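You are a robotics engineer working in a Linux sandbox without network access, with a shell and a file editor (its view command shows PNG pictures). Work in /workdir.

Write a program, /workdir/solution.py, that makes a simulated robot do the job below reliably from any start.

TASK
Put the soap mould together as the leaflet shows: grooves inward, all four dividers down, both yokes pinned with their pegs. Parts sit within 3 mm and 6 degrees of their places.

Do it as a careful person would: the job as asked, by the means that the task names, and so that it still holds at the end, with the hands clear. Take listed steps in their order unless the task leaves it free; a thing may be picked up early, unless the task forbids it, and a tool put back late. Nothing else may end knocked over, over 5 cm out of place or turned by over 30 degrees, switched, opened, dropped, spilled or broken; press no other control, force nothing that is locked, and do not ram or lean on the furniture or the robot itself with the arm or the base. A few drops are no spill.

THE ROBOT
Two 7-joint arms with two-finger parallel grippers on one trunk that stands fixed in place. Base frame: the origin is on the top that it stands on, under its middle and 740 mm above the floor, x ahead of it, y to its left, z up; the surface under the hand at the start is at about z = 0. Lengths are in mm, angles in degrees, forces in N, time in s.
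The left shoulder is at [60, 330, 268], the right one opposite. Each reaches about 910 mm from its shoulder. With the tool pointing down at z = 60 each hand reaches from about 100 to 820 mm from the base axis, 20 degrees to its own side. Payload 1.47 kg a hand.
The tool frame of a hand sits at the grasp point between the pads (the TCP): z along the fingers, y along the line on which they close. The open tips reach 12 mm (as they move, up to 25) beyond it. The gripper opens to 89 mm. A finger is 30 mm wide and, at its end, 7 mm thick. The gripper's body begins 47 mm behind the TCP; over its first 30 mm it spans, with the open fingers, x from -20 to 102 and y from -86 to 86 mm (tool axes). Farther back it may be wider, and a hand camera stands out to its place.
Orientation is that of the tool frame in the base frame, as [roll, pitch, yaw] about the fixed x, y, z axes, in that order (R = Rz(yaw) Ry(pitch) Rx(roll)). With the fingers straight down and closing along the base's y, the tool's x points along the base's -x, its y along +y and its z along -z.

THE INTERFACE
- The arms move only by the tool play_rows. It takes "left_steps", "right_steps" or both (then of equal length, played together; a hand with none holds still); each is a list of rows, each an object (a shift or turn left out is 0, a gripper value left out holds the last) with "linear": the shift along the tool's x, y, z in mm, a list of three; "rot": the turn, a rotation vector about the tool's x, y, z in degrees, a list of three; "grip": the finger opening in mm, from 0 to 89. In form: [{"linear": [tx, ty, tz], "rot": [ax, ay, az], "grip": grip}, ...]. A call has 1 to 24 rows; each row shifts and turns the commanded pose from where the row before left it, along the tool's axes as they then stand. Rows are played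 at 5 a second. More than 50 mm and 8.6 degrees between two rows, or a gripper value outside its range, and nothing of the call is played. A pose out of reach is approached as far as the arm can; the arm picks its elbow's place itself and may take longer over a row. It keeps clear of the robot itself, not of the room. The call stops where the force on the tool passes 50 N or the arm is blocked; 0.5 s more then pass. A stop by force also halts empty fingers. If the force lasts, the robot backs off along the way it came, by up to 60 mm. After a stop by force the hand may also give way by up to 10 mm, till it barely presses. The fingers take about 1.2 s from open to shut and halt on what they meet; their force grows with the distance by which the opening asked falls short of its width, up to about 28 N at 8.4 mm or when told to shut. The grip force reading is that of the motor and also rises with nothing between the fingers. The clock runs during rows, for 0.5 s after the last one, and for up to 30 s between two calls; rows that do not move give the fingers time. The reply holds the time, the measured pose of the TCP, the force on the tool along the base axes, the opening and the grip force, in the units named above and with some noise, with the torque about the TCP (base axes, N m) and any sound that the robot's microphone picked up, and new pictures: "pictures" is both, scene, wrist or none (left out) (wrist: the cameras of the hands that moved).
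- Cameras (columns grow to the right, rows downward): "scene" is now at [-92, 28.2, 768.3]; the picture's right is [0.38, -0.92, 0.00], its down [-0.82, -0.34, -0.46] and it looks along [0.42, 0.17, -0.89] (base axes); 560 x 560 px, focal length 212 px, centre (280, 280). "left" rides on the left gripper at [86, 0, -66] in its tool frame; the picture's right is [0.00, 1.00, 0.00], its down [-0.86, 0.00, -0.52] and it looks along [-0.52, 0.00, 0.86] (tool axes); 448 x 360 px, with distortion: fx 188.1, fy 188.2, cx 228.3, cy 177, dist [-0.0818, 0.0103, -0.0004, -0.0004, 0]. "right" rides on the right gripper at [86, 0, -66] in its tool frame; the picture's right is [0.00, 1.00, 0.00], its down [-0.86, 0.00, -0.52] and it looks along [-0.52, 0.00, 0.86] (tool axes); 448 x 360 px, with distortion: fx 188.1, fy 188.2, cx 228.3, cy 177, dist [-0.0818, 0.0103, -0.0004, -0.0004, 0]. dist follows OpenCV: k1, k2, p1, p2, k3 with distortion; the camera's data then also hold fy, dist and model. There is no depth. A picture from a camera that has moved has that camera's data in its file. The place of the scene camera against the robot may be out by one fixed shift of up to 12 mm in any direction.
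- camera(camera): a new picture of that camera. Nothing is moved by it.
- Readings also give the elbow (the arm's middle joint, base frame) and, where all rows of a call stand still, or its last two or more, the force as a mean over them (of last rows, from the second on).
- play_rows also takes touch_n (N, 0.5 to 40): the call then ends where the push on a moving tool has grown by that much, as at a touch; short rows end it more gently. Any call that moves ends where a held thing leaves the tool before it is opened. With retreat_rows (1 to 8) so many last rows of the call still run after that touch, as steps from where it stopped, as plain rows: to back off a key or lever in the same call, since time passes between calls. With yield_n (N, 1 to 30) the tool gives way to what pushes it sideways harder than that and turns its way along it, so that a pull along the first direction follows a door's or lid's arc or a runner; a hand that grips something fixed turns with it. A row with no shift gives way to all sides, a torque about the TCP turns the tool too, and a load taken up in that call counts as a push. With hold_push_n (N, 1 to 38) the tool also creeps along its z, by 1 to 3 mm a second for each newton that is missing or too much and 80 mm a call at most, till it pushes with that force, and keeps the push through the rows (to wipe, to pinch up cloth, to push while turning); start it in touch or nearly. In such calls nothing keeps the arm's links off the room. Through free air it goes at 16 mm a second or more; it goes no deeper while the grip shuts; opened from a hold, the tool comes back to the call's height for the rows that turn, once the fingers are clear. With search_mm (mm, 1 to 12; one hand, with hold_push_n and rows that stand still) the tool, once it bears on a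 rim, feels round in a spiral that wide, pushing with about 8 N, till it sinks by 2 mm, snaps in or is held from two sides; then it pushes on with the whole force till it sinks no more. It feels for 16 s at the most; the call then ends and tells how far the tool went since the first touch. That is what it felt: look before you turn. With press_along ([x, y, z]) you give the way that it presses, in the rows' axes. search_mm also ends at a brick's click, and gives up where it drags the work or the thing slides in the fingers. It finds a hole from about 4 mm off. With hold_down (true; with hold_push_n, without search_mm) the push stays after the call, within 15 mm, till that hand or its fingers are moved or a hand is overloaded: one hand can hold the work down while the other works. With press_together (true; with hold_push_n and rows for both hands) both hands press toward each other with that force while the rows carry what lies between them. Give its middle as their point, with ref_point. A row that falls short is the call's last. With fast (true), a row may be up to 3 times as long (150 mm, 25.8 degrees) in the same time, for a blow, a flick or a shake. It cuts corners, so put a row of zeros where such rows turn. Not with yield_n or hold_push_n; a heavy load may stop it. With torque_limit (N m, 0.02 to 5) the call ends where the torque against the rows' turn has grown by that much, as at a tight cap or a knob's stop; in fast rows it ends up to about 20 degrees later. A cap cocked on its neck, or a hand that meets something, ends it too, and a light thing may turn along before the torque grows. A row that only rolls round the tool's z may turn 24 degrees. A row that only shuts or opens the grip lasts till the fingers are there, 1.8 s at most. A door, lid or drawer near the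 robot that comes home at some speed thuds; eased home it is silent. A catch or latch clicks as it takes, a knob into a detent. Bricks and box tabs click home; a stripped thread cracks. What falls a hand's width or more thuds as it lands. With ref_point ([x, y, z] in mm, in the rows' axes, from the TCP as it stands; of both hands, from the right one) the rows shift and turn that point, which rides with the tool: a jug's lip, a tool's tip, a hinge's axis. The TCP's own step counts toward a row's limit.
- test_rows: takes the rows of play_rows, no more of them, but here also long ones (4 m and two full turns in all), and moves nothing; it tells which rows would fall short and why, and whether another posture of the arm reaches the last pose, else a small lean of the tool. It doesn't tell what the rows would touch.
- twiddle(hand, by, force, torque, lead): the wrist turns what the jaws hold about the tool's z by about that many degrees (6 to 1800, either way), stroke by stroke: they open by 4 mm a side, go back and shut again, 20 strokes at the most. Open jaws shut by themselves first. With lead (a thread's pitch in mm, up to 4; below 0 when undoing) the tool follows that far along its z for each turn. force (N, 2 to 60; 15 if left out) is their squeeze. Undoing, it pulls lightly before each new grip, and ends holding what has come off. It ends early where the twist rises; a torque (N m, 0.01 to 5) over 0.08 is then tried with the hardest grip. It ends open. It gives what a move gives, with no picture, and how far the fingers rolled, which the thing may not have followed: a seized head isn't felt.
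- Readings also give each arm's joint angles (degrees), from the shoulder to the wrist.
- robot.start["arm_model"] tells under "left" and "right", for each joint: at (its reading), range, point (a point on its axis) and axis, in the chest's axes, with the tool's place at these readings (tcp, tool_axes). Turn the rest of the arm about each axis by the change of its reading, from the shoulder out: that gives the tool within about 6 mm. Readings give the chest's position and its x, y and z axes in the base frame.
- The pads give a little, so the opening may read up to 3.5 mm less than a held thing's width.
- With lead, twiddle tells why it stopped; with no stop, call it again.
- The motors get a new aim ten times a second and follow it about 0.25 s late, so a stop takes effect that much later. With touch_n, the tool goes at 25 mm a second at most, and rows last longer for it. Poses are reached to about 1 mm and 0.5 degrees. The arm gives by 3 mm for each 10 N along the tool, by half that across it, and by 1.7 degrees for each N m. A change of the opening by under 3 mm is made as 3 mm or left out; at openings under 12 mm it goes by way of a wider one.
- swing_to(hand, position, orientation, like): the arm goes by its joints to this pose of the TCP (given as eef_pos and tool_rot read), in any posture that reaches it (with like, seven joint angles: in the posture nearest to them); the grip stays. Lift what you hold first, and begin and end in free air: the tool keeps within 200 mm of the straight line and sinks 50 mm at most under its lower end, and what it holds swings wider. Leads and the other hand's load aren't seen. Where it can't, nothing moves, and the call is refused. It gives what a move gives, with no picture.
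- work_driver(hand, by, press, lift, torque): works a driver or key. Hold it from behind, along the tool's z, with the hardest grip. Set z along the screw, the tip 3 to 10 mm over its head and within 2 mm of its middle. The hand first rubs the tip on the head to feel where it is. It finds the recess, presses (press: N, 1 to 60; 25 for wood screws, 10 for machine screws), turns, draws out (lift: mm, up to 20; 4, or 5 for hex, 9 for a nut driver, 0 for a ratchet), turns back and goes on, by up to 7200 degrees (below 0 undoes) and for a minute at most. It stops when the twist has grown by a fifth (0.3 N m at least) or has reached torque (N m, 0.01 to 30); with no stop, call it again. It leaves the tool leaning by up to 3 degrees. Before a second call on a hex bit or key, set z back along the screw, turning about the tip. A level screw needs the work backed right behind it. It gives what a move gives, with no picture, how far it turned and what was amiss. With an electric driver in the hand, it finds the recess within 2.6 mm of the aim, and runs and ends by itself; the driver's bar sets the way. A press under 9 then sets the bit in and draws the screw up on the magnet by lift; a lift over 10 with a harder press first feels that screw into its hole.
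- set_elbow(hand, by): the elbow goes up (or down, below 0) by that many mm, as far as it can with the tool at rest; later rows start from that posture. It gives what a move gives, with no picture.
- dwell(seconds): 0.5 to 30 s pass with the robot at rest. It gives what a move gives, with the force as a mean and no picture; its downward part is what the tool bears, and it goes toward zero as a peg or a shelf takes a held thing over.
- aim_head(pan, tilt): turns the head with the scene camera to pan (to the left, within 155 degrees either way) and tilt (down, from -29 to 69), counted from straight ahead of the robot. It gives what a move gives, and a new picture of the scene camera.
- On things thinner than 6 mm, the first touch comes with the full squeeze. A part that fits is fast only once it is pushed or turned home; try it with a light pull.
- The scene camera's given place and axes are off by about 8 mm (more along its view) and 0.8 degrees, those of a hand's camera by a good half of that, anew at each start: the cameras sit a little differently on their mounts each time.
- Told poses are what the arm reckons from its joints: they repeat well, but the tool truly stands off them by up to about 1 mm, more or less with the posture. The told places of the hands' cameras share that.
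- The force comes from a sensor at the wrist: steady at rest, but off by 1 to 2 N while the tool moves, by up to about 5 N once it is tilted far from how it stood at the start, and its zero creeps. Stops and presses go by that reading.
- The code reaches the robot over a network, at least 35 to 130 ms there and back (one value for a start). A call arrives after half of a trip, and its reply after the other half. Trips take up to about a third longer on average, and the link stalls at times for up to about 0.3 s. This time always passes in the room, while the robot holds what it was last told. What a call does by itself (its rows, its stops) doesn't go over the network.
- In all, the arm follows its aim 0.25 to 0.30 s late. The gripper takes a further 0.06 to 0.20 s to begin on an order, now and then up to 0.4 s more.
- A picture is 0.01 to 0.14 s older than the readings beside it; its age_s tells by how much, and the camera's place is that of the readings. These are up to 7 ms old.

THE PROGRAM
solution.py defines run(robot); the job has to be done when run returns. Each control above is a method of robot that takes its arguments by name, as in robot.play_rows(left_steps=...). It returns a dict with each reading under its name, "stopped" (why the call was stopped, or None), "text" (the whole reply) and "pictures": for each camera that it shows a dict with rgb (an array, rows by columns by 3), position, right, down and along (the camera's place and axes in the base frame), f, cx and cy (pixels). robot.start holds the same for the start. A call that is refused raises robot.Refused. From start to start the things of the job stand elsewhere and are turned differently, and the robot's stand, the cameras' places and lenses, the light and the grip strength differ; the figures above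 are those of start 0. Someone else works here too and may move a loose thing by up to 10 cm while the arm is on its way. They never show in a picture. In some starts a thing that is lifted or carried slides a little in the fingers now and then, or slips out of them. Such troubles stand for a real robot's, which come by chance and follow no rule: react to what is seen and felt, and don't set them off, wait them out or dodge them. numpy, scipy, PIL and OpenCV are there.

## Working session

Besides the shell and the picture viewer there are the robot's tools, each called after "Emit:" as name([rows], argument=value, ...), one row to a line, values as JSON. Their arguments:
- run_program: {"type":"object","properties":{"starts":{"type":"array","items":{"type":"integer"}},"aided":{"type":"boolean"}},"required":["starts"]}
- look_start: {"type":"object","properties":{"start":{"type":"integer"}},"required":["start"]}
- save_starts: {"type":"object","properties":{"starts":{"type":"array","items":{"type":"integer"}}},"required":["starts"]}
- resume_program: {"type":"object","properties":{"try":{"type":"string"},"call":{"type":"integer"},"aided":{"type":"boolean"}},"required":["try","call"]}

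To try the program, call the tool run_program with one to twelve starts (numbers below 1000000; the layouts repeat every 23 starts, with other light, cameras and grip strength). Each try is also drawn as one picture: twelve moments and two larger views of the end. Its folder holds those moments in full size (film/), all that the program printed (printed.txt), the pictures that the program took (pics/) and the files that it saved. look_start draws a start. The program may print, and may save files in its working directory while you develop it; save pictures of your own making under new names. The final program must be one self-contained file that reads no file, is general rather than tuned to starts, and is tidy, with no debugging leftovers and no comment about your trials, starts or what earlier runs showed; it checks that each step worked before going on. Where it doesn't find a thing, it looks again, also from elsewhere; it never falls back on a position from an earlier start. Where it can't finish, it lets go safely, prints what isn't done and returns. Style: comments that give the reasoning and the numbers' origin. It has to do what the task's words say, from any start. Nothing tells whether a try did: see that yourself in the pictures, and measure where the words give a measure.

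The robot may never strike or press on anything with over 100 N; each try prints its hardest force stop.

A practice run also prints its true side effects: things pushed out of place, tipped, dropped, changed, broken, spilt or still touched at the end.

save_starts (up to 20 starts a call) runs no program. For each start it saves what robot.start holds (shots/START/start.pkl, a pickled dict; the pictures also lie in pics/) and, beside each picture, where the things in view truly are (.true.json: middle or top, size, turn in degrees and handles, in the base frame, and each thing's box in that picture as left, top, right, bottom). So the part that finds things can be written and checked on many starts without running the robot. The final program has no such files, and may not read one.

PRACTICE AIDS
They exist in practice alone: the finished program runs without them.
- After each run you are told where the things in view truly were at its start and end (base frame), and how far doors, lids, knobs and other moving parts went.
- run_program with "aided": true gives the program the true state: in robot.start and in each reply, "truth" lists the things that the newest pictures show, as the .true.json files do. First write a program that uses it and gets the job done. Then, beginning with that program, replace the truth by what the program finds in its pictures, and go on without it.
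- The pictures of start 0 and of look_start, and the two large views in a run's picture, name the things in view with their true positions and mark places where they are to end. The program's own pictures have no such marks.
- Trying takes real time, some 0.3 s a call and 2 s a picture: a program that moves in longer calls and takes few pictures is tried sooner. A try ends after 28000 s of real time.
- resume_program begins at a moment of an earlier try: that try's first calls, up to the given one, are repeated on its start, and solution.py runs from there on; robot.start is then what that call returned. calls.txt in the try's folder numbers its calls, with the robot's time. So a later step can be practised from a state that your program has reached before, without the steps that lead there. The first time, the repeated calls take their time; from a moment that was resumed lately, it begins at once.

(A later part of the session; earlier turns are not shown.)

```bash
cd /workdir; cat src/40_arm* src/50_bench*
```

```text
# ---------------------------------------------------------------- the arms
class Trouble(Exception):
    """A step did not work out; the text says how."""


def upright(at, heading):
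    """The tool pointing down at a point, its camera looking along the heading."""
    return pose(at, (0, 0, heading)) @ spin(y=180)


def above(T, by):
    """A tool pose raised along the pads' plane, as steeply as that allows."""
    return shift(*by * frame((0, 0, 0), T[:3, 1], (0, 0, 1))[:3, 2]) @ T


class Arm:
    def __init__(self, robot, name, readings):
        self.robot, self.name, self.readings = robot, name, readings
        self.side = 1 if name == 'left' else -1
        model = readings['arm_model'][name]
        self.points = np.array(model['point']) + readings['chest position']
        self.axes, self.zero, self.limits = (np.array(model[k]) for k in ('axis', 'at', 'range'))
        self.tool = pose(np.add(model['tcp'], readings['chest position']),
                         turn_of(np.transpose(model['tool_axes'])))
        self.shoulder = self.points[1]
        self.camera = Camera()
        self.aim = self.pose                    # rows add up from the commanded pose
        self.load = self.grasp = None           # the body in the fingers, and how it was taken
        self.misses = 0                         # how often that has failed to go into its place
        self.berths = []                        # postures to wait in while the other arm works
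        self.grudges = []                       # tool poses that did not work out

    @property
    def pose(self):
        T = pose(self.readings[self.name + '_eef_pos'])
        T[:3, :3] = Rotation.from_euler('xyz', self.readings[self.name + '_tool_rot'], True).as_matrix()
        return T

    @property
    def force(self):
        return np.array(self.readings[self.name + '_ft_force'])

    @property
    def opening(self):
        return self.readings[self.name + '_gripper_width']

    @property
    def joints(self):
        return np.array(self.readings[self.name + '_joint angles'])

    def chain(self, joints):
        """The tool's pose, and the joints' points and axes, at these joint angles."""
        T, points, axes = np.eye(4), [], []
        for point, axis, change in zip(self.points, self.axes, joints - self.zero):
            points.append(apply(T, point))
            axes.append(T[:3, :3] @ axis)
            link = pose(turn=axis * change)
            link[:3, 3] = point - link[:3, :3] @ point
            T = T @ link
        return T @ self.tool, np.array(points), np.array(axes)

    def rough_posture(self, T):
        """Joint angles from the triangle of upper arm and forearm, as if the tool pointed straight down."""
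        x, y, z = apply(T, (0, 0, -WRIST[1])) - self.shoulder
        azimuth = np.degrees(np.arctan2(y, x))
        wrist = np.array([np.hypot(x, y) - WRIST[0], z])
        a, b = norm(UPPER_ARM), norm(FOREARM)
        d = np.clip(norm(wrist), 100, a + b - 10)
        lean = lambda v: np.degrees(np.arctan2(*v))
        opposite = lambda p, q, r: np.degrees(np.arccos((p * p + q * q - r * r) / (2 * p * q)))
        j2 = lean(wrist) - opposite(a, d, b) - lean(UPPER_ARM)
        j4 = 180 - opposite(a, b, d) + lean(UPPER_ARM) - lean(FOREARM)
        j7 = self.side * wrap(yaw_of(T) - azimuth)
        return np.array([-self.side * azimuth, j2, 0, j4, 0, 180 - j2 - j4, j7])

    def posture(self, T, like=None):
        """Joint angles for a pose, with the elbow straight up or as in `like`; None if it is out of reach."""
        joints = self.rough_posture(T) if like is None else like
        # Newton's method; a degree counts as much as 5 mm.
        scale = np.repeat((1, 5), 3)
        for _ in range(15):
            here, points, axes = self.chain(joints)
            error = offset(T, here) * scale
            if norm(error) < 0.5:
                joints = wrap(joints)
                # The arm is straight with the fourth joint at 23 degrees, and steers badly near that.
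                return joints if self.leeway(joints).min() > 1 and joints[3] > 40 else None
            J = (np.c_[np.radians(np.cross(axes, here[:3, 3] - points)), axes] * scale).T
            J[:, 2] = 0
            step = J.T @ np.linalg.solve(J @ J.T + 0.01 * np.eye(6), error)
            joints = joints + step * min(1, 30 / np.abs(step).max())
        return None

    def leeway(self, joints):
        return np.minimum(joints - self.limits[:, 0], self.limits[:, 1] - joints)

    def limbs(self, joints):
        """The arm as balls, from the wrist to the shoulder: centres and radii."""
        tool, points, axes = self.chain(joints)
        shoulder, elbow, wrist = points[[1, 3, 5]]
        # The forearm leaves the elbow at its outer side and bends round to its own axis, 78 mm off the elbow's.
        bend, outward = wrist + axes[4] * (axes[4] @ (elbow - wrist)), self.side * 75 * axes[3]
        knots = [apply(tool, (0, 0, -170)), apply(tool, (0, 0, -WRIST[1])), wrist, 0.7 * bend + 0.3 * wrist,
                 bend + outward, elbow + outward, elbow, shoulder]
        steps = np.r_[0, 0.5, 1, 1.5, np.linspace(2, 3, 5), 3.5, 4, 5, np.linspace(6, 7, 7)]
        centres = np.transpose([np.interp(steps, range(8), k) for k in np.transpose(knots)])
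        # The shoulder's housing stands out at the inner side.
        housing = shoulder - self.side * 60 * axes[1] + np.outer((0, 0.3), elbow - shoulder)
        return np.r_[centres, housing], np.r_[np.interp(steps, range(8), (45, 48, 55, 58, 58, 62, 72, 72)), 73, 73]

    def note(self, reply):
        """Take in a reply. Returns why the call was stopped, if it was."""
        self.readings.update(reply)
        stopped = reply['stopped']
        short = norm(offset(self.pose, self.aim))
        if stopped or short > 6:
            if not stopped or 'blocked' in stopped: log('  short', self.name, float(short), stopped, self.joints, reply['text'].split('time:')[0][:300])  #DBG
            self.aim = self.pose
        stopped = stopped or (short > 10 and 'it fell short of its aim')
        # The pads give by 3.5 mm at most, so any narrower opening has nothing in it.
        if self.load and self.opening < self.grasp.width - 3.6:
            part = self.unload()
            part.lost = True
            raise Trouble(f'the {part.shape.name} has slipped out of the fingers')
        return stopped

    def unload(self):
        """Count the held part as standing where it is now, and return it."""
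        part, self.load = self.load, None
        part.put(self.pose @ part.in_hand, ON_TABLE)
        return part

    def swing(self, joints):
        """Go to a posture by the joints, which also undoes any drift of the elbow and of the aim."""
        T = self.chain(joints)[0]
        angles = Rotation.from_matrix(T[:3, :3]).as_euler('xyz', True)
        try:
            reply = self.robot.swing_to(hand=self.name, position=T[:3, 3].tolist(),
                                        orientation=angles.tolist(), like=joints.tolist())
        except self.robot.Refused as refused:
            log('REFUSED', self.name, self.joints, joints, refused)  #DBG
            # A swing wants more room than rows do; 2.5 degrees of a joint make a row of 40 mm at most.
            way = np.linspace(self.joints, joints, int(np.abs(joints - self.joints).max() / 2.5) + 2)
            return self.follow([self.chain(j)[0] for j in way[1:]], 45)
        self.aim = T
        return self.note(reply)

    def go(self, way, goal=None):
        """Rise straight to the first posture, swing through the others, and come down straight to the goal."""
        top = self.chain(way[0])[0]
        stopped = norm(offset(top, self.aim)) > 3 and self.move(top)
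        for a, b in zip(way, way[1:]):
            # A swing keeps near its chord, so a wide one is made in pieces.
            for joints in np.linspace(a, b, int(np.abs(b - a)[:6].max() / 70) + 2)[1:]:
                stopped = stopped or self.swing(joints)
        if not stopped and goal is not None and norm(offset(goal, self.aim)) > 0.1:
            stopped = self.move(goal, 20)
        if stopped:
            raise Trouble(f'the {self.name} arm was stopped on its way: {stopped}')

    def play(self, poses, grip=None, **options):
        """Play one row for each pose. Returns why the call was stopped, if it was."""
        for first in range(0, len(poses), 24):
            rows = []
            for T in poses[first:first + 24]:
                step = inv(self.aim) @ T
                rows.append({'linear': step[:3, 3].tolist(), 'rot': turn_of(step).tolist()})
                self.aim = T
            if grip is not None:
                rows[0]['grip'] = float(grip)
            stopped = self.note(self.robot.play_rows(**{self.name + '_steps': rows}, **options))
            if stopped:
                return stopped
        return None

    def follow(self, stops, step=30.0, turn=6.0, **options):
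        """Go straight from pose to pose, in rows of at most this many mm and degrees."""
        poses = []
        for start, end in zip([self.aim, *stops], stops):
            way = offset(end, start)
            count = max(1, int(np.ceil(max(norm(way[:3]) / step, norm(way[3:]) / turn))))
            poses += [moved(start, way * k / count) for k in range(1, count + 1)]
        return self.play(poses, **options)

    def move(self, T, step=30.0, **options):
        return self.follow([T], step, **options)

    def lift(self, by, step=30.0, **options):
        return self.move(shift(z=by) @ self.aim, step, **options)

    def back(self, by, step=30.0):
        """Draw the fingers out along the way that they point."""
        return self.move(self.aim @ shift(z=-by), step)

    def grip(self, opening):
        self.note(self.robot.play_rows(**{self.name + '_steps': [{'grip': float(opening)}]}))

    def look(self):
        """A picture, placed by the tool's reading, since it is by those readings that the hand is steered."""
        self.readings.update(self.robot.camera(camera=self.name))
        return View(self.readings['pictures'][self.name], self.camera, self.pose, self.opening)


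# ---------------------------------------------------------------- getting about
CARRY_HEIGHT = 215.0    # of the TCP: a held part then clears the finished mould, 110 high, by 25 mm
SURVEY_HEIGHT = 340.0   # clear of the leaflet, and low enough for a peg to cover several pixels
CLOSE_HEIGHT = 240.0    # for a closer look, with the finger tips still well over the mould
LEEWAY = np.array([40, 35, 0, 35, 15, 25, 60])   # how far a detour may take each joint
HOVER = 70.0            # the TCP over its grasp for a close look: the thing is then mid-picture


def connect(start, end, limits, free):
    """A way between two postures, in straight pieces that are all `free` (two random trees that meet)."""
    if free(start, end):
        return [start, end]
    low = np.maximum(np.minimum(start, end) - LEEWAY, limits[:, 0] + 3)
    high = np.minimum(np.maximum(start, end) + LEEWAY, limits[:, 1] - 3)
    trees = [[start]], [[end]]                  # each node is the way to it from its tree's root
    for turn in range(600):
        goal, tips = CHANCE.uniform(low, high), {}
        for side in (turn % 2, 1 - turn % 2):
            tip = min(trees[side], key=lambda way: norm(way[-1] - goal))
            for joints in np.linspace(tip[-1], goal, int(norm(goal - tip[-1]) / 15) + 2)[1:]:
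                if not free(tip[-1], joints):
                    break
                tip = tip + [joints]
                trees[side].append(tip)
            tips[side], goal = tip, tip[-1]
        if norm(tips[0][-1] - tips[1][-1]) < 1e-6:
            way, rest = [start], tips[0][1:] + tips[1][-2::-1]
            while rest:
                skip = next((k for k in range(len(rest) - 1, 0, -1) if free(way[-1], rest[k])), 0)
                way, rest = way + [rest[skip]], rest[skip + 1:]
            return way
    return None


class Bench:
    """What is known of the table, and safe ways for the arms over it."""

    def __init__(self, robot):
        readings = dict(robot.start)
        self.arms = [Arm(robot, name, readings) for name in ('left', 'right')]
        self.bodies, self.furniture, self.room = [], [], None
        self.strains = {}                       # those worked out for the plan in hand

    def other(self, arm):
        return self.arms[arm is self.arms[0]]

    @property
    def resting(self):
        """All the things that are not in a hand."""
        return [b for b in self.furniture + self.bodies if not b.held]

    def gaps(self, arm, joints, opening, load=None, without=None, berths=None):
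        """How near a posture comes to the table, other arm, walls, posts, own arm and each thing.

        The other arm counts as standing in the best of the given berths, or else as it stands.
        """
        hand, points, radii = self.bulk(arm, joints, opening, load)
        other = self.other(arm)

        def post(xy, radius, height):
            return np.maximum(norm(points[:, :2] - xy) - radius, points[:, 2] - height) - radii

        # The posts' radii hold the margin that the robot itself keeps from them. An arm's upper part
        # stands on its own post, so only hand and wrist count against that.
        gaps = [hand[:, 2], np.max([self.gap_to(other, berth, points, radii) for berth in berths or [other.joints]]),
                self.room.walls - points[:, :2] - radii[:, None], post((0, 0), 40, 800),
                post(other.shoulder[:2], 70, 300), post(arm.shoulder[:2], 70, 300)[:len(hand) + 3],
                cdist(hand, points[-8:]) - radii[-8:]]
        gaps += [b.distance(points) - radii for b in self.resting if b is not without]
        return np.array([g.min() for g in gaps])

    @staticmethod
    def bulk(arm, joints, opening, load=None):
        """Points on the hand and its load; then these and the limbs together, as balls."""
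        tool = arm.chain(joints)[0]
        hand = apply(tool, hand_skin(round(opening)))
        if load:
            hand = np.r_[hand, apply(tool @ load.in_hand, skin(load.shape.bounds))]
        centres, radii = arm.limbs(joints)
        return hand, np.r_[hand, centres], np.r_[np.zeros(len(hand)), radii]

    @staticmethod
    def gap_to(arm, joints, points, radii):
        """From balls to an arm in a posture, with the 15 mm more that the robot keeps from its housing."""
        centres, sizes = arm.limbs(joints)
        sizes[-2:] += 15
        load = apply(arm.load.in_hand, skin(arm.load.shape.bounds, 40)) if arm.load else np.zeros((0, 3))
        hand = apply(arm.chain(joints)[0], [(0, 0, -20), (20, 0, -100), *load])
        centres, sizes = np.r_[centres, hand], np.r_[sizes, 90, 90, np.full(len(load), 20)]
        return (cdist(points, centres) - sizes - radii[:, None]).min()

    def over(self, arm, T, berths, like=None):
        """The posture for a pose lifted to the carrying height; None if there is none.

        The hand is drawn in if it is then out of reach, or away if it is too near the other arm.
        """
        other = self.other(arm)
        inward, away = arm.shoulder[:2] - T[:2, 3], T[:2, 3] - other.shoulder[:2]
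        steps = [inward * share for share in (0, 0.04, 0.08, 0.12, 0.16)]
        steps += [away / norm(away) * length for length in (25, 50, 80)]
        best = -np.inf, None
        for step in steps:
            joints = arm.posture(shift(*step, max(0, CARRY_HEIGHT - T[2, 3])) @ T, like)
            if joints is not None:
                gap = max(self.gap_to(other, berth, *self.bulk(arm, joints, 40)[1:]) for berth in berths)
                if gap > 8:
                    return joints
                best = max(best, (gap, joints), key=lambda b: b[0])
        return best[1]

    def strain(self, arm, T, opening, without=None, rise=HOVER):
        """How awkward it is to come down to a pose; infinite where the hand can't."""
        key = arm, opening, without, rise, (np.round(T, 2) + 0.0).tobytes()
        if key in self.strains:
            return self.strains[key]
        self.strains[key], berths = np.inf, self.other(arm).berths
        total = sum(8 * np.exp(-norm(offset(T, grudge)) / 25) for grudge in arm.grudges)
        # Close to its own foot the arm is folded to its limit, which may be passed half way down only.
        if arm.posture(above(T, rise / 2)) is None:
            return np.inf
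        for z in (0, rise, None):
            joints = self.over(arm, T, berths) if z is None else arm.posture(above(T, z))
            if joints is None:
                return np.inf
            gaps = self.gaps(arm, joints, opening, None, without, berths)
            if gaps.min() < 0 or arm.leeway(joints)[6] < 6:
                return np.inf
            # Last come a nearly straight arm, and one that reaches across close by the mast and the other shoulder.
            if z is not None:
                total += (np.exp(-gaps / 12).sum() + np.exp(-arm.leeway(joints) / 8).sum()
                          + np.exp((40 - joints[3]) / 15) + 3 * ramp(joints[0], 68, 76))
        self.strains[key] = total
        return total

    def route(self, arm, goal, berth):
        """Postures from over the hand to over a goal, with the other arm in that berth; None if there is no way."""
        start, end = self.over(arm, arm.aim, [berth], arm.joints), self.over(arm, goal, [berth])
        if end is None:
            return None
        start = arm.joints if start is None else start
        gaps = lambda joints: self.gaps(arm, joints, arm.opening, arm.load, berths=[berth])
        # The way passes over all that may stand on the table, but need be no freer than its ends are.
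        need = np.minimum(np.minimum(gaps(start), gaps(end)) - 2, [100] + [25] * (len(gaps(end)) - 1))
        between = lambda a, b: np.linspace(a, b, int(np.abs(b - a).max() / 5) + 2)[1:]
        return connect(start, end, arm.limits, lambda a, b: all((gaps(q) >= need).all() for q in between(a, b)))

    def travel(self, arm, goal, later=()):
        """Take the hand to a pose in free air, with the other arm out of its way there and at later poses."""
        other = self.other(arm)
        postures = [arm.posture(T) for T in (goal, *later)] + [self.over(arm, goal, other.berths)]
        bulks = [self.bulk(arm, joints, arm.opening)[1:] for joints in postures if joints is not None]

        def there(berth):
            return np.abs(other.joints - berth).max() < 5

        def room(berth):
            return min(70, *(self.gap_to(other, berth, *bulk) for bulk in bulks))

        def exposed(berth):
            """An arm that holds a part had better wait over the bare table."""
            return bool(other.load) and self.space(other.chain(berth)[0][None, :2, 3], self.furniture)[0] < 60

        for berth in sorted(other.berths, key=lambda b: 50 * exposed(b) - room(b) - 25 * there(b))[:4] if bulks else ():
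            way = room(berth) > -10 and self.route(arm, goal, berth)
            aside = way and not there(berth) and self.route(other, other.chain(berth)[0], arm.joints)
            if aside:
                other.go(aside)
            if way and (aside or there(berth)):
                return arm.go(way, goal)
        log('NOWAY', arm.name, arm.joints, other.joints, postures[0], np.array([room(b) for b in other.berths if bulks]))  #DBG
        raise Trouble(f'the {arm.name} arm has no free way')

    def space(self, xy, things):
        """From points on the table to its edge, the posts, or the nearest of these things."""
        gaps = [np.minimum(xy - self.room.low, self.room.high - xy).min(1), cdist(xy, POSTS).min(1) - 110]
        return np.min(gaps + [b.distance(at_height(xy, 5)) for b in things], 0)

    def map_room(self, views):
        self.room, self.furniture = Room(views), []
        for shape in FURNITURE:
            self.furniture.append(Body(shape, Chart(views, self.room).footing(shape, self.resting), ON_TABLE))
        self.choose_berths()

    def choose_berths(self):
        """An arm waits upright or leaning away, best as far round to its own side as the wall allows."""
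        for arm in self.arms:
            arm.berths = []
            for radius, height, count in ((430, 400, 4), (570, 340, 2)):
                found = []
                for azimuth in arm.side * np.arange(80, -21, -10):
                    at = apply(spin(z=azimuth), (radius, 0, 0)) + (*arm.shoulder[:2], height)
                    joints = arm.posture(upright(at, azimuth + 180))
                    _, points, radii = self.bulk(arm, joints, 89)
                    if (self.room.walls - points[:, :2] - radii[:, None]).min() > 30:
                        found.append(joints)
                arm.berths += found[::3][:count]

    def look_at(self, xy, earlier=(), height=SURVEY_HEIGHT):
        """A picture of a spot on the table, from a side other than those of the earlier views."""
        options = []
        for arm, heading, back in itertools.product(self.arms, range(0, 360, 30), (0.25, 0.6)):
            ahead = apply(spin(z=heading), (1, 0, 0))
            T = upright(np.r_[xy, height] - ahead * back * height, heading)
            joints = None if arm.load else arm.posture(T)
            if joints is not None and self.gaps(arm, joints, 89, berths=self.other(arm).berths[:1]).min() > 25:
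                eye = (T @ HAND_CAMERA)[:3, 3]
                seen = sum(np.exp(-norm(eye - v.eye[:3, 3]) / 150) for v in earlier)
                options.append((seen + back + np.exp(-arm.leeway(joints)[6] / 20), arm, T))
        for _, arm, T in sorted(options, key=lambda o: o[0])[:5]:
            with contextlib.suppress(Trouble):
                self.travel(arm, T)
                if arm.opening < 85:
                    arm.grip(89)
                return [arm.look()]
        return []

    def first_views(self):
        """Four pictures with each hand, from poses that are safe wherever the wall is."""
        views = []
        for arm in self.arms:
            arm.lift(SURVEY_HEIGHT - arm.aim[2, 3], grip=89)
        spots = ((440, 380, 180), (440, 110, 180), (330, 140, 90), (340, 330, -90))
        postures = {arm: [arm.posture(upright((x, arm.side * y, SURVEY_HEIGHT), arm.side * heading))
                          for x, y, heading in spots] for arm in self.arms}
        for arm in self.arms:
            arm.swing(postures[arm][0])
        for arm in self.arms:
            own = [arm.look()]
            for joints in postures[arm][1:]:
                arm.swing(joints)
                own.append(arm.look())
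            first_calibration(own)
            views += own
        return views

    def find(self, body, views, guesses=(), near=None):
        """Find a body in the views, first near a spot if one is given; take more views till it shows."""
        table = [(x, y) for y in np.linspace(self.room.low[1] + 200, self.room.high[1] - 200, 4) for x in (150, 380)]
        for attempt in range(8):
            local = near is not None and attempt < 3
            chart = Chart(views, self.room, near, 200 + body.shape.size[0] / 3) if local else Chart(views, self.room)
            slanting = len(body.shape.rests) > 1 and (local or attempt > 1)
            match = search(chart, body, self.resting, guesses, body.shape.rests, slanting) if views else 0.0
            body.put(right_way(views, body, self.resting, guesses[0] if guesses else body.T), ON_TABLE)
            log('find', body.shape.name, float(match), body.T[:3, 3], yaw_of(body.T), body.T[2, :3], len(views))  #DBG
            # A first look, and a find far from where the thing was lost, have to be more convincing.
            far = near is not None and norm(body.middle[:2] - near) > 300
            if match > (SURE if local and attempt == 0 else (MATCH + SURE) / 2 if far else MATCH):
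                body.lost = False
                return True
            # A poor match is often the right thing half hidden, so that gets a closer look first.
            if match > MATCH / 3 and attempt % 2 == 0:
                guesses, spots, height = [*guesses, body.T], [body.middle[:2]] * 2, CLOSE_HEIGHT
            elif local:
                spots, height = near + corners(box(90, 90, 0))[::2, :2], CLOSE_HEIGHT
            else:
                spots, height = table, SURVEY_HEIGHT
            for xy in spots:
                views += self.look_at(xy, views, height)
        return False
```

```bash
cd /workdir; cat src/55_grasps* src/60_job*
```

```text
# ---------------------------------------------------------------- ways to hold a part
# For each kind of part: the width that the fingers take, how far down its top they reach,
# how far from its middle they may do so, and how far above its seat it first meets the mould.
WIDTH = {SIDE: 16, END: 18, DIVIDER: 5, YOKE: 20, PEG: 18}
REACH = {SIDE: 26, END: 24, DIVIDER: 24, YOKE: 12.5, PEG: 17}
OFF_CENTRE = {SIDE: (0, -39, 39, -78, 78), END: (0, -22, 22), DIVIDER: (0,), YOKE: (0, -33, 33), PEG: (0,)}
ENTRY = {SIDE: BASE_TOP - POCKET_FLOOR, END: RIM - BASE_TOP, DIVIDER: RIM - BASE_TOP, YOKE: YOKE_LEGS, PEG: PEG_SHANK}
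# The blocks by which a part can be picked up however it lies, and the axes across which.
# Pads touch a round piece only along its middle.
HANDLES = {SIDE: [(SIDE.bounds, (1, 2))], END: [(END.bounds, (0, 1, 2))],
           DIVIDER: [(DIVIDER.hull[0], (0, 1)), (box(15, 2.5, (0, 76)), (2,))],
           YOKE: [(box(50, 10, (YOKE_LEGS, 30)), (1, 2))],
           PEG: [(box(2, 9, (PEG_SHANK, 46)), (1,)), (box(2, 3.3, (0, 20)), (1,)), (box(2, 2, (0, 49)), (2,))]}


# The tool's pose in a part's frame, the width between the pads, and how wide they open to get there.
# A grasp `seats` the part if the fingers can stay on all the way into the mould.
Grasp = collections.namedtuple('Grasp', 'cost T width opening seats')


def twins(shape):
    """The turns that leave a part looking the same."""
    return [spin(z=a) for a in range(0, 360, {SIDE: 360, PEG: 15}.get(shape, 180))]


def all_rests(shape):
    return [rest @ twin for rest in shape.rests for twin in twins(shape)[::6 if shape is PEG else 1]]


@functools.cache
def seating_grasps(shape):
    """Ways to take a part from its top, across its thickness.

    Beside an arm's foot the hand has no room over the part's middle: it may then take it nearer
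    an end, and lean in the part's plane.
    """
    found = []
    for twin, heading, lean, along in itertools.product(
            twins(shape), (0, 180) if shape is SIDE else (0,), (0, -15, 15, -30, 30), OFF_CENTRE[shape]):
        # The finger's lowest corner goes equally deep at any lean, and nearer the middle as it leans.
        corner = np.copysign(15, lean)
        T = (twin @ pose((along, 0, shape.size[2] - REACH[shape]), (0, 0, heading))
             @ shift(-corner * (1 - abs(lean) / 45)) @ spin(y=180 - lean) @ shift(-corner, 0, -tip_reach(WIDTH[shape])))
        camera = apply(T, (104, 0, -47))
        if shape.distance(camera[None])[0] > 10:
            found.append(Grasp((lean / 12) ** 2 + (12 * along / shape.size[0]) ** 2 / 2, T,
                               WIDTH[shape], WIDTH[shape] + 18, True))
    return sorted(found, key=lambda g: g.cost)


def lifting_grasps(part, others):
    """Ways to pick a part up however it lies, with the fingers as deep as the things round it allow."""
    shape, world, found = part.shape, part.world(), []
    radius = norm(shape.size) / 2 + 60
    near = [b.distance for b in others if b is not part and b.distance(part.middle[None])[0] < radius]
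    near += [lambda points: box_distance(apply(inv(world), points), shape.boxes)]
    turns = [world]
    if shape is PEG:
        level = world @ spin(z=np.degrees(np.arctan2(world[2, 1], world[2, 0])))
        turns = [level @ spin(z=a) for a in range(0, 180, 30 if abs(world[2, 2]) > 0.9 else 180)]
    handles = [(block, axis) for block, axes in HANDLES[shape] for axis in axes]
    for T, (block, axis), spare in itertools.product(turns, handles, (18, 7)):
        if abs(T[2, axis]) > 0.6:
            continue
        middle, width = frame(apply(T, block.mean(0)), T[:3, axis], (0, 0, 1)), np.ptp(block[:, axis])
        half, _, top = apply(inv(middle) @ T, corners(block)).max(0)
        opening = min(89, round(width) + spare)
        # What the finger tips sweep as they shut, and the rest of the hand.
        swept = [skin(box(15, (s * (width / 2 + 1.5), s * (opening / 2 + 7)), tip_reach(width) - np.array([25, 0])), 5)
                 for s in (1, -1)]
        hand = np.concatenate([*swept, hand_skin(opening)])
        depths = np.arange(8, -0.4 * top, -0.5)[:25]
        for heading, lean, along in itertools.product(
                (0, 180), range(-45, 46, 15), {max(0, half - 15) * k for k in (0, -0.5, 0.5, -1, 1)}):
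            stance = spin(z=heading) @ spin(y=180 - lean) @ shift(z=-tip_reach(width))
            for depth in depths:
                tool = middle @ shift(along, 0, -depth) @ stance
                points = apply(tool, hand)
                if points[:, 2].min() > 1 and all(distance(points).min() > 1 for distance in near):
                    cost = 1 + (lean / 20) ** 2 + (8 * along / norm(shape.size)) ** 2 + (8 - depth) / 4 + 35 / spare
                    found.append(Grasp(cost, inv(world) @ tool, width, opening, False))
                    break
    return sorted(found, key=lambda g: g.cost)


def hands_apart(giver, taker):
    """How near two hands on one part come to each other, as the one comes and the other goes."""
    gaps = []
    for a, b in ((giver, taker), (taker, giver)):
        points = np.concatenate([hand_skin(a.opening) - (0, 0, back) for back in (0, 20, 45, 70)])
        points = apply(inv(b.T) @ a.T, points)
        gaps += [box_distance(points, hand_boxes(opening)).min() for opening in (b.width, b.opening)]
    return min(gaps)


def meetings(giver, taker, side):
    """Poses of a part in mid-air before the trunk, at which two hands on it come from their own sides."""
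    tips, wrists = (np.array([apply(g.T, (0, 0, -back)) for g in (giver, taker)]) for back in (0, WRIST[1]))
    between = frame(tips.mean(0), side * (wrists[0] - wrists[1]), (wrists - tips).mean(0) + 5 * giver.T[:3, 0])
    for tilt, at in itertools.product((2, -25, 25, -50, 50, -85, 85, 175),
                                      ((330, 0, 280), (330, 100, 280), (330, -100, 280), (400, 0, 330))):
        yield pose(at, (0, tilt, 0)) @ inv(between)


def way_in(shape, end, face):
    """A part's way into the mould, as poses about its seat, with one lower corner leading.

    Pockets and grooves have no more play than the arm has scatter. So a side's corner dips in well
    clear of the walls and is drawn against the long one and then the short one, which nudges the
    loose base into line. A block or divider feels to and fro for the groove at one end, leans on
    that side a little, and feels for the groove at its other end.
    """
    # The corner's way in from the end wall, in from the long wall and down from the rim; pitch, roll, yaw.
    if shape is SIDE:
        stages = [(5, 3, -3, 3, 12, 0), (5, 3, 2.5, 3, 12, 0), (5, -2.5, 2.7, 3, 12, 0), (5, -2, 7, 3, 0, 0),
                  (-3, -1.5, 7, 3, 0, 0), (-4, -1.5, 7.5, 1, 0, 0), (-4, -1.5, 7.5, 0, 0, 0)]
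    elif shape in (END, DIVIDER):
        stages = [(2, 0, -4, 6, 0, 0), (2, 0, 1.5, 6, 0, 0), (2, 2, 1.7, 6, 0, 0), (2, -2, 1.9, 6, 0, 0),
                  (2, 0, 2.1, 6, 0, 0), (1, 0, 5, 6, 0, 0), (-2, 0, 5.5, 6, 0, 0), (-2, 0, 5.5, 2.8, 0, 0),
                  (-2, 0, 5.5, 2.6, 0, 1.7), (-2, 0, 5.5, 2.4, 0, -1.7), (-2, 0, 5.5, 2.2, 0, 0),
                  (-2, 0, 7, 0, 0, 0), (0, 0, 10, 0, 0, 0)]
    else:
        stages = [(0, 0, -4, 0, 0, 0), (0, 0, 6, 0, 0, 0)]
    corner = shape.bounds[1] * (end, face, 0)
    return [pose(corner + (-end * x, -face * y, ENTRY[shape] - depth), (0, 0, yaw)) @ spin(y=end * pitch)
            @ spin(x=-face * roll) @ shift(*-corner) for x, y, depth, pitch, roll, yaw in stages]


def apart(shape, A, B):
    """How far a part's ends lie apart between two poses of it."""
    points = corners(shape.bounds)
    return norm(apply(A, points) - apply(B, points)).max()


# ---------------------------------------------------------------- handling the parts
SAGGING = (0.15, 0.3, 4, 0.3, 0.1, 0.3)         # if a held part gives way at all, it mostly just sinks
JUST_SEEN = (0.6, 0.6, 0.1, 0.03, 0.03, 0.2)    # the arm's slack between two pictures
HELD_OUT = (4, 4, 4, 0.5, 0.5, 0.5)             # a part in the other hand
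# The play that each kind of part has at its place on the base.
IN_MOULD = {SIDE: (0.4, 0.4, 0.1, 0.3, 0.05, 0.15), END: (0.6, 0.8, 0.2, 0.2, 0.5, 0.8),
            DIVIDER: (0.6, 0.8, 0.2, 0.2, 0.5, 0.8), YOKE: (1, 0.6, 0.2, 0.2, 0.3, 0.8),
            PEG: (1, 1, 0.3, 1, 1, 0.1)}
# The leaflet's steps, each with its places on the base.
STEPS = {SIDE: [pose((0, POCKET_Y, POCKET_FLOOR)), pose((0, -POCKET_Y, POCKET_FLOOR), (0, 0, 180))],
         END: [pose((x, 0, BASE_TOP), (0, 0, 90)) for x in END_X],
         DIVIDER: [pose((x, 0, BASE_TOP), (0, 0, 90)) for x in DIVIDER_X],
         YOKE: [pose((x, 0, RIM - YOKE_LEGS), (0, 0, 90)) for x in END_X],
         PEG: [pose((x, 0, RIM - YOKE_LEGS), (0, 0, 90)) for x in END_X]}
SLOTS = [pose((x, 0, HOLDER_FLOOR), (0, 0, 90)) for x in HOLDER_X]


class Handling(Bench):
    """The things that can be done with a part. Each checks its own outcome, and raises Trouble if that is bad."""

    def __init__(self, robot):
        super().__init__(robot)
        self.base, self.holder = (Body(shape, shift(-999), ON_TABLE) for shape in (BASE, HOLDER))
        self.just_found = None

    def loose(self, shape):
        return [b for b in self.bodies if b.shape is shape and b.root is not self.base]

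    def mounted(self, shape):
        return [b for b in self.bodies if b.shape is shape and b.root is self.base]

    def vacant(self, shape):
        return [p for p in STEPS.get(shape, ()) if all(norm(b.T[:2, 3] - p[:2, 3]) > 15 for b in self.mounted(shape))]

    def seat(self, shape, place):
        """A place on the base, corrected for where the parts under it truly sit."""
        if shape is SIDE:
            return place
        top = lambda body, x=0: apply(body.T, (x, 0, body.shape.size[2]))[:2]
        hole = lambda kind: min(map(top, self.mounted(kind)), key=lambda xy: norm(xy - place[:2, 3]))
        a, b = (top(side, place[0, 3] * np.sign(side.T[0, 0])) for side in self.mounted(SIDE))
        middle, skew = (a + b) / 2, np.degrees(np.arctan((a[0] - b[0]) / (b[1] - a[1])))
        if shape is YOKE:
            middle[0], skew = hole(END)[0], 0
        elif shape is PEG:
            middle, skew = (hole(END) + hole(YOKE)) / 2, 0
        return pose((*middle, place[2, 3]), (0, 0, 90 + skew))

    def check(self, view, body):
        """Fit a body anew in a picture from close by, and make sure that it has not been moved."""
        shape, was = body.shape, body.T
        chart = Chart([view], self.room, body.middle[:2], 130 + shape.size[0] / 2)
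        match = search(chart, body, self.resting, [was], [spin(z=-yaw_of(was)) @ shift(*-was[:2, 3]) @ was])
        body.put(right_way([view], body, self.resting, was), ON_TABLE)
        if shape is PEG:
            # It looks the same at any turn, so it keeps the one that the plan was made for.
            body.put(body.T @ spin(z=yaw_of(inv(body.T) @ was)), ON_TABLE)
        log('check', shape.name, match, offset(body.T, was))  #DBG
        # Just where it was seen before, a weaker match will do. A thing that has moved needs more than one picture.
        away = apart(shape, body.T, was)
        if away > 14 or match < (MATCH if away > 5 else 0.33):
            body.put(body.T if match > MATCH else was, ON_TABLE)
            body.lost = True
            raise Trouble(f'the {shape.name} does not show where it was')
        fit([view], family(body, self.resting), self.resting, (2, 2))
        log('  ', keep(view, trace(view, family(body, self.resting), self.resting, 2)))  #DBG

    def shut_on(self, arm, part, grasp, goal):
        """Shut the fingers. Returns whether they hold something of the right width."""
        arm.grip(0)
        log('grip', arm.opening, arm.force, offset(arm.pose, goal))  #DBG
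        if not -3.6 < arm.opening - grasp.width < 2:
            arm.grip(grasp.opening)
            return False
        # The pads draw the part into their plane; within that it stays as the hand found it.
        x, _, z, _, pitch, _ = offset(inv(arm.pose) @ goal, np.eye(4))
        part.put(np.eye(4), SAGGING, pose((x, 0, z), (0, pitch, 0)) @ inv(grasp.T))
        arm.load, arm.grasp, arm.misses = part, grasp, 0
        return True

    def take(self, arm, part, grasp, later):
        self.travel(arm, above(part.world() @ grasp.T, HOVER), [part.world() @ grasp.T, *later])
        arm.grip(grasp.opening)
        view = arm.look()
        self.check(view, part.root)
        goal = view.as_told(part.world() @ grasp.T)
        arm.move(above(goal, HOVER - 25))
        if grasp.seats:
            stopped = arm.move(goal, 5, touch_n=5)
        else:
            # A part that lies flat leaves the tips little to spare, so they feel for what it lies on,
            # and then rise by as much as they will come forward in shutting.
            forward = tip_reach(grasp.width) - tip_reach(grasp.opening)
            stopped = arm.move(above(goal, 6), 5, touch_n=4)
            if not stopped:
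                touched = arm.move(above(goal, -forward - 3), 1, touch_n=3)
                log('feel', touched and touched[:20], offset(arm.pose, goal), forward)  #DBG
                arm.move(above(arm.aim, forward + 0.4) if touched else above(goal, -1))
                stopped = arm.pose[2, 3] > goal[2, 3] + 3.5
        if stopped or not self.shut_on(arm, part, grasp, goal):
            log('take', part.shape.name, stopped, offset(arm.pose, goal))  #DBG
            arm.move(above(arm.aim, HOVER), 15)
            part.root.lost = True
            raise Trouble(f'the fingers did not get hold of the {part.shape.name}')
        # Slowly at first: a divider has to come out of its slot without taking the holder along.
        stopped = arm.lift(24, 4) or arm.lift(HOVER - 24, 15)
        if stopped:
            self.let_go(arm).lost = True
            raise Trouble(f'lifting the {part.shape.name} was stopped: {stopped}')

    def let_go(self, arm):
        part = arm.unload()
        arm.grip(min(89, arm.grasp.width + 12))
        arm.move(above(arm.aim, 50), 10)
        return part

    def put_down(self, arm, T):
        """Set the held part on the table, to take it anew."""
        part = arm.load
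        goal = T @ inv(part.in_hand)
        self.travel(arm, shift(z=HOVER) @ goal, [goal])
        # It may have sunk in the fingers, so the table is felt for.
        arm.move(shift(z=12) @ goal, 5, touch_n=5) or arm.move(shift(z=-8) @ goal, 1, touch_n=4)
        log('put', offset(arm.pose, goal), arm.force)  #DBG
        early = arm.pose[2, 3] > goal[2, 3] + 18
        # If it meets something too early wherever it goes, it does not sit in the fingers as was thought.
        if early and arm.misses < 3:
            arm.misses += 1
            arm.lift(HOVER, 15)
            raise Trouble(f'something is in the way of the {part.shape.name}')
        self.let_go(arm).put(T, ON_TABLE)
        # After a miss it may not have been held where it was thought to be, so it gets a look from all sides.
        part.lost = arm.misses > 0

    def hand_over(self, giver, grasp, T):
        """Hold the part out at T, and have the other hand take it by its top."""
        part, taker = giver.load, self.other(giver)
        self.travel(giver, T @ inv(part.in_hand))
        shown = Body(part.shape, giver.pose @ part.in_hand, HELD_OUT)
        ready = shown.T @ grasp.T @ shift(z=-2 * HOVER)
        way = self.route(taker, ready, giver.joints)
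        if not way:
            raise Trouble(f'the {taker.name} arm has no free way to the other hand')
        taker.go(way, ready)
        taker.grip(grasp.opening)
        stopped = taker.move(shown.T @ grasp.T @ shift(z=-HOVER), 5, touch_n=5)
        view = taker.look()
        scenery = [shown, Body(Shape('hand', None, hand_boxes(giver.opening)), giver.pose, HELD_OUT)]
        # It may have slid toward the giver's finger tips.
        starts = [shift(*slid * giver.pose[:3, 2]) @ shown.T for slid in (0, 5, 10)]
        match = track([view], shown, [shown], scenery, [*starts, sweep([view], shown, [shown], scenery)])
        log('over', match, offset(shown.T, shown.expected), stopped, keep(view, trace(view, [shown], scenery, 2)))  #DBG
        goal = view.as_told(shown.T @ grasp.T)
        stopped = stopped or (match < 0.3 and 'it does not show as it should')
        turned = right_way([view], shown, scenery, shown.T)
        if not stopped and apart(part.shape, turned, shown.T) > 1:
            part.put(np.eye(4), SAGGING, inv(giver.pose) @ turned)
            stopped = 'it is the other way round'
        stopped = stopped or taker.move(goal @ shift(z=-50), 10) or taker.move(goal, 4, touch_n=5)
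        if stopped or not self.shut_on(taker, part, grasp, goal):
            giver.misses += 1
            taker.move(ready, 10)
            raise Trouble(f'the {part.shape.name} was not handed over: {stopped or "the fingers missed it"}')
        giver.load = None
        giver.grip(giver.grasp.opening)
        giver.back(40, 5) or giver.back(100, 20)
        log('  handed', taker.force, taker.opening)  #DBG

    def sight(self, arm, first):
        """Fit both the held part and the mould in one picture, so that the camera's errors cancel."""
        part, view, base = arm.load, arm.look(), self.base
        mould, scenery = family(base, self.resting), self.resting + [part]
        # A part can sink in the fingers but not rise; taken from the other hand, it may be 2 mm off either way.
        starts = [part.T] + [shift(z=-sunk) for sunk in range(0, 13, 2)]
        match = track([view], part, [part], scenery, starts, lambda T: T[2, 3] < 2.5)
        log('  regard', match, offset(part.T, part.expected))  #DBG
        base.put(base.T, ON_TABLE if first else JUST_SEEN)
        match = track_along([view], base, scenery) if first else track([view], base, mould, scenery, [base.T])
        log('  base', match, offset(base.T, base.expected)[[0, 1, 5]])  #DBG
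        # The mould shows well in the first, higher look; less will do if it has just been seen from all sides.
        if first and (match < (MATCH if self.just_found is base else SURE) or apart(BASE, base.T, base.expected) > 14):
            base.put(base.expected, ON_TABLE)
            base.lost = True
            raise Trouble('the mould does not show where it was')
        fit([view], mould + [part], scenery, (2, 2))
        log('  ', keep(view, trace(view, mould + [part], scenery, 2)))  #DBG
        return view

    def insert(self, arm, place, twin):
        part = arm.load
        shape, entry = part.shape, ENTRY[part.shape]

        def over(height, T=np.eye(4)):
            return shift(z=height) @ self.base.T @ self.seat(shape, place) @ T @ twin @ inv(part.in_hand)

        # From higher up the whole base shows, which a side held right over it hides.
        self.travel(arm, over(100), [over(0)])
        view = self.sight(arm, first=True)
        stopped = arm.move(view.as_told(over(entry + 12)), 5, touch_n=8)
        if not stopped:
            view = self.sight(arm, first=False)
            # The end nearer the fingers leads, or the other after a miss; the part leans to where the hand has room.
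            along, ways = (twin @ inv(part.in_hand))[0, 3], []
            for end, face in itertools.product((1, -1), repeat=2):
                way = [view.as_told(over(0, T)) for T in way_in(shape, end, face)]
                cost = 100 * (end * along < -10) + ((end * twin[0, 0] > 0) == arm.misses)
                ways.append((cost + min(50, self.strain(arm, way[1], arm.grasp.width, rise=5)), way))
            stopped = self.feel_in(arm, min(ways, key=lambda w: w[0])[1], view.as_told(over(0))[2, 3])
        if stopped:
            arm.misses += 1
            arm.lift(max(5, over(entry + 15)[2, 3] - arm.aim[2, 3]), 3)
            raise Trouble(f'the {shape.name} did not go down')
        self.let_go(arm).put(self.seat(shape, place), IN_MOULD[shape], self.base)
        self.inspect([arm.look()], [part])

    @staticmethod
    def feel_in(arm, way, seated):
        """Take a part along its way in and down to the tool height `seated`. Returns whether it got stuck."""
        shape = arm.load.shape
        height = lambda: arm.pose[2, 3] - seated
        down = lambda to: shift(z=seated + to - arm.aim[2, 3]) @ arm.aim
        arm.move(way[0], 3)
        idle = arm.force[2]
        for T in way[1:]:
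            stopped = arm.move(T, 1, turn=1, touch_n=5 if shape in (YOKE, PEG) else 10)
            if stopped or VERBOSE: log('  in' if stopped else '  stage', [W is T for W in way].index(True) - 1, arm.force @ (T @ arm.load.in_hand)[:3, :3], (offset(arm.pose, T).reshape(2, 3) @ (T @ arm.load.in_hand)[:3, :3]).ravel())  #DBG
            # Light touches are part of the way in, but being held up by 2.5 mm is a corner on the rim.
            if stopped and arm.pose[2, 3] > T[2, 3] + 2.5 and shape is not PEG:
                return True
        # So is a lasting push on a block or divider, which turns in the fingers before it stops the hand.
        if shape in (END, DIVIDER): log('  push', float(arm.force[2] - idle))  #DBG
        if shape in (END, DIVIDER) and arm.force[2] - idle > 3.5:
            return True
        for _ in range(3 if shape is PEG else 1):
            stopped = height() > 10 and arm.move(down(4), 3, touch_n=6)
            stopped or arm.move(down(-4), 1, touch_n=5)
            log('  down', stopped and stopped[:20], arm.force, height())  #DBG
            # The holes in yoke and block are not bevelled; a peg that bears on either rim feels round for it.
            if shape is not PEG or height() < 10:
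                break
            arm.play([arm.aim] * 2, hold_push_n=8, search_mm=3, press_along=(-arm.aim[2, :3]).tolist())
            arm.aim = arm.pose
            log('  searched', arm.readings['text'][:200], arm.force, height())  #DBG
        # A hand that stops only a little high holds a part that is home but has sunk in the fingers.
        # Drawing that out again would risk dropping it, so it is let go; the picture afterwards tells.
        return height() > min(ENTRY[shape] / 3, 10)

    def stance(self, views, part):
        """How far a part stands above its seat, at its higher end; with the pose that fits it best."""
        seat, sigma, half = part.expected, part.sigma, part.shape.bounds[1, 0]
        # A side may be caught on the rim with either end or both; the others wedge on their way down.
        rim = ENTRY[SIDE]
        lifts = [(0, rim), (rim, 0), (rim, rim)] if part.shape is SIDE else [(h, h) for h in (4, 8, 12)]
        starts = [part.T] + [seat @ pose((0, 0, (a + b) / 2), (0, np.degrees((a - b) / half / 2), 0)) for a, b in lifts]
        loose = Body(part.shape, seat, (0.7, 0.5, 4, 0.3, np.degrees(4 / max(half, 60)), 0.3), self.base)
        track(views, loose, [loose], [b for b in self.resting if b is not part], starts)
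        return apply(inv(seat) @ loose.T, [(-half, 0, 0), (half, 0, 0)])[:, 2].max(), loose.world()

    def inspect(self, views, parts):
        """Fit the mould in the views, and give up for lost each of these parts that does not show in its place."""
        base, mould = self.base, family(self.base, self.resting)
        base.put(base.T, ON_TABLE)
        track(views, base, mould, self.resting, [base.T, sweep(views, base, mould, self.resting)])
        traces = fit(views, mould, self.resting, (3, 2, 2))
        log('  ', keep(views[0], [e for e in traces if e.view is views[0]]))  #DBG
        base.lost = agreement(traces) < MATCH
        for part in () if base.lost else parts:
            match = agreement([e for e in traces if e.body is part], unseen=0.5)
            height, T = self.stance(views, part)
            log('  placed', part.shape.name, match, part.T[:3, 3], offset(part.T, part.expected)[3:], 'height', height)  #DBG
            # From above, a height is seen to about 4 mm; a part that is caught on a rim stands 9 mm high or more.
            turned = apart(part.shape, right_way(views, part, self.resting, part.T), part.T) > 1
            if match < 0.4 or height > 5 or turned:
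                part.put(T, ON_TABLE)
                part.lost = True
```

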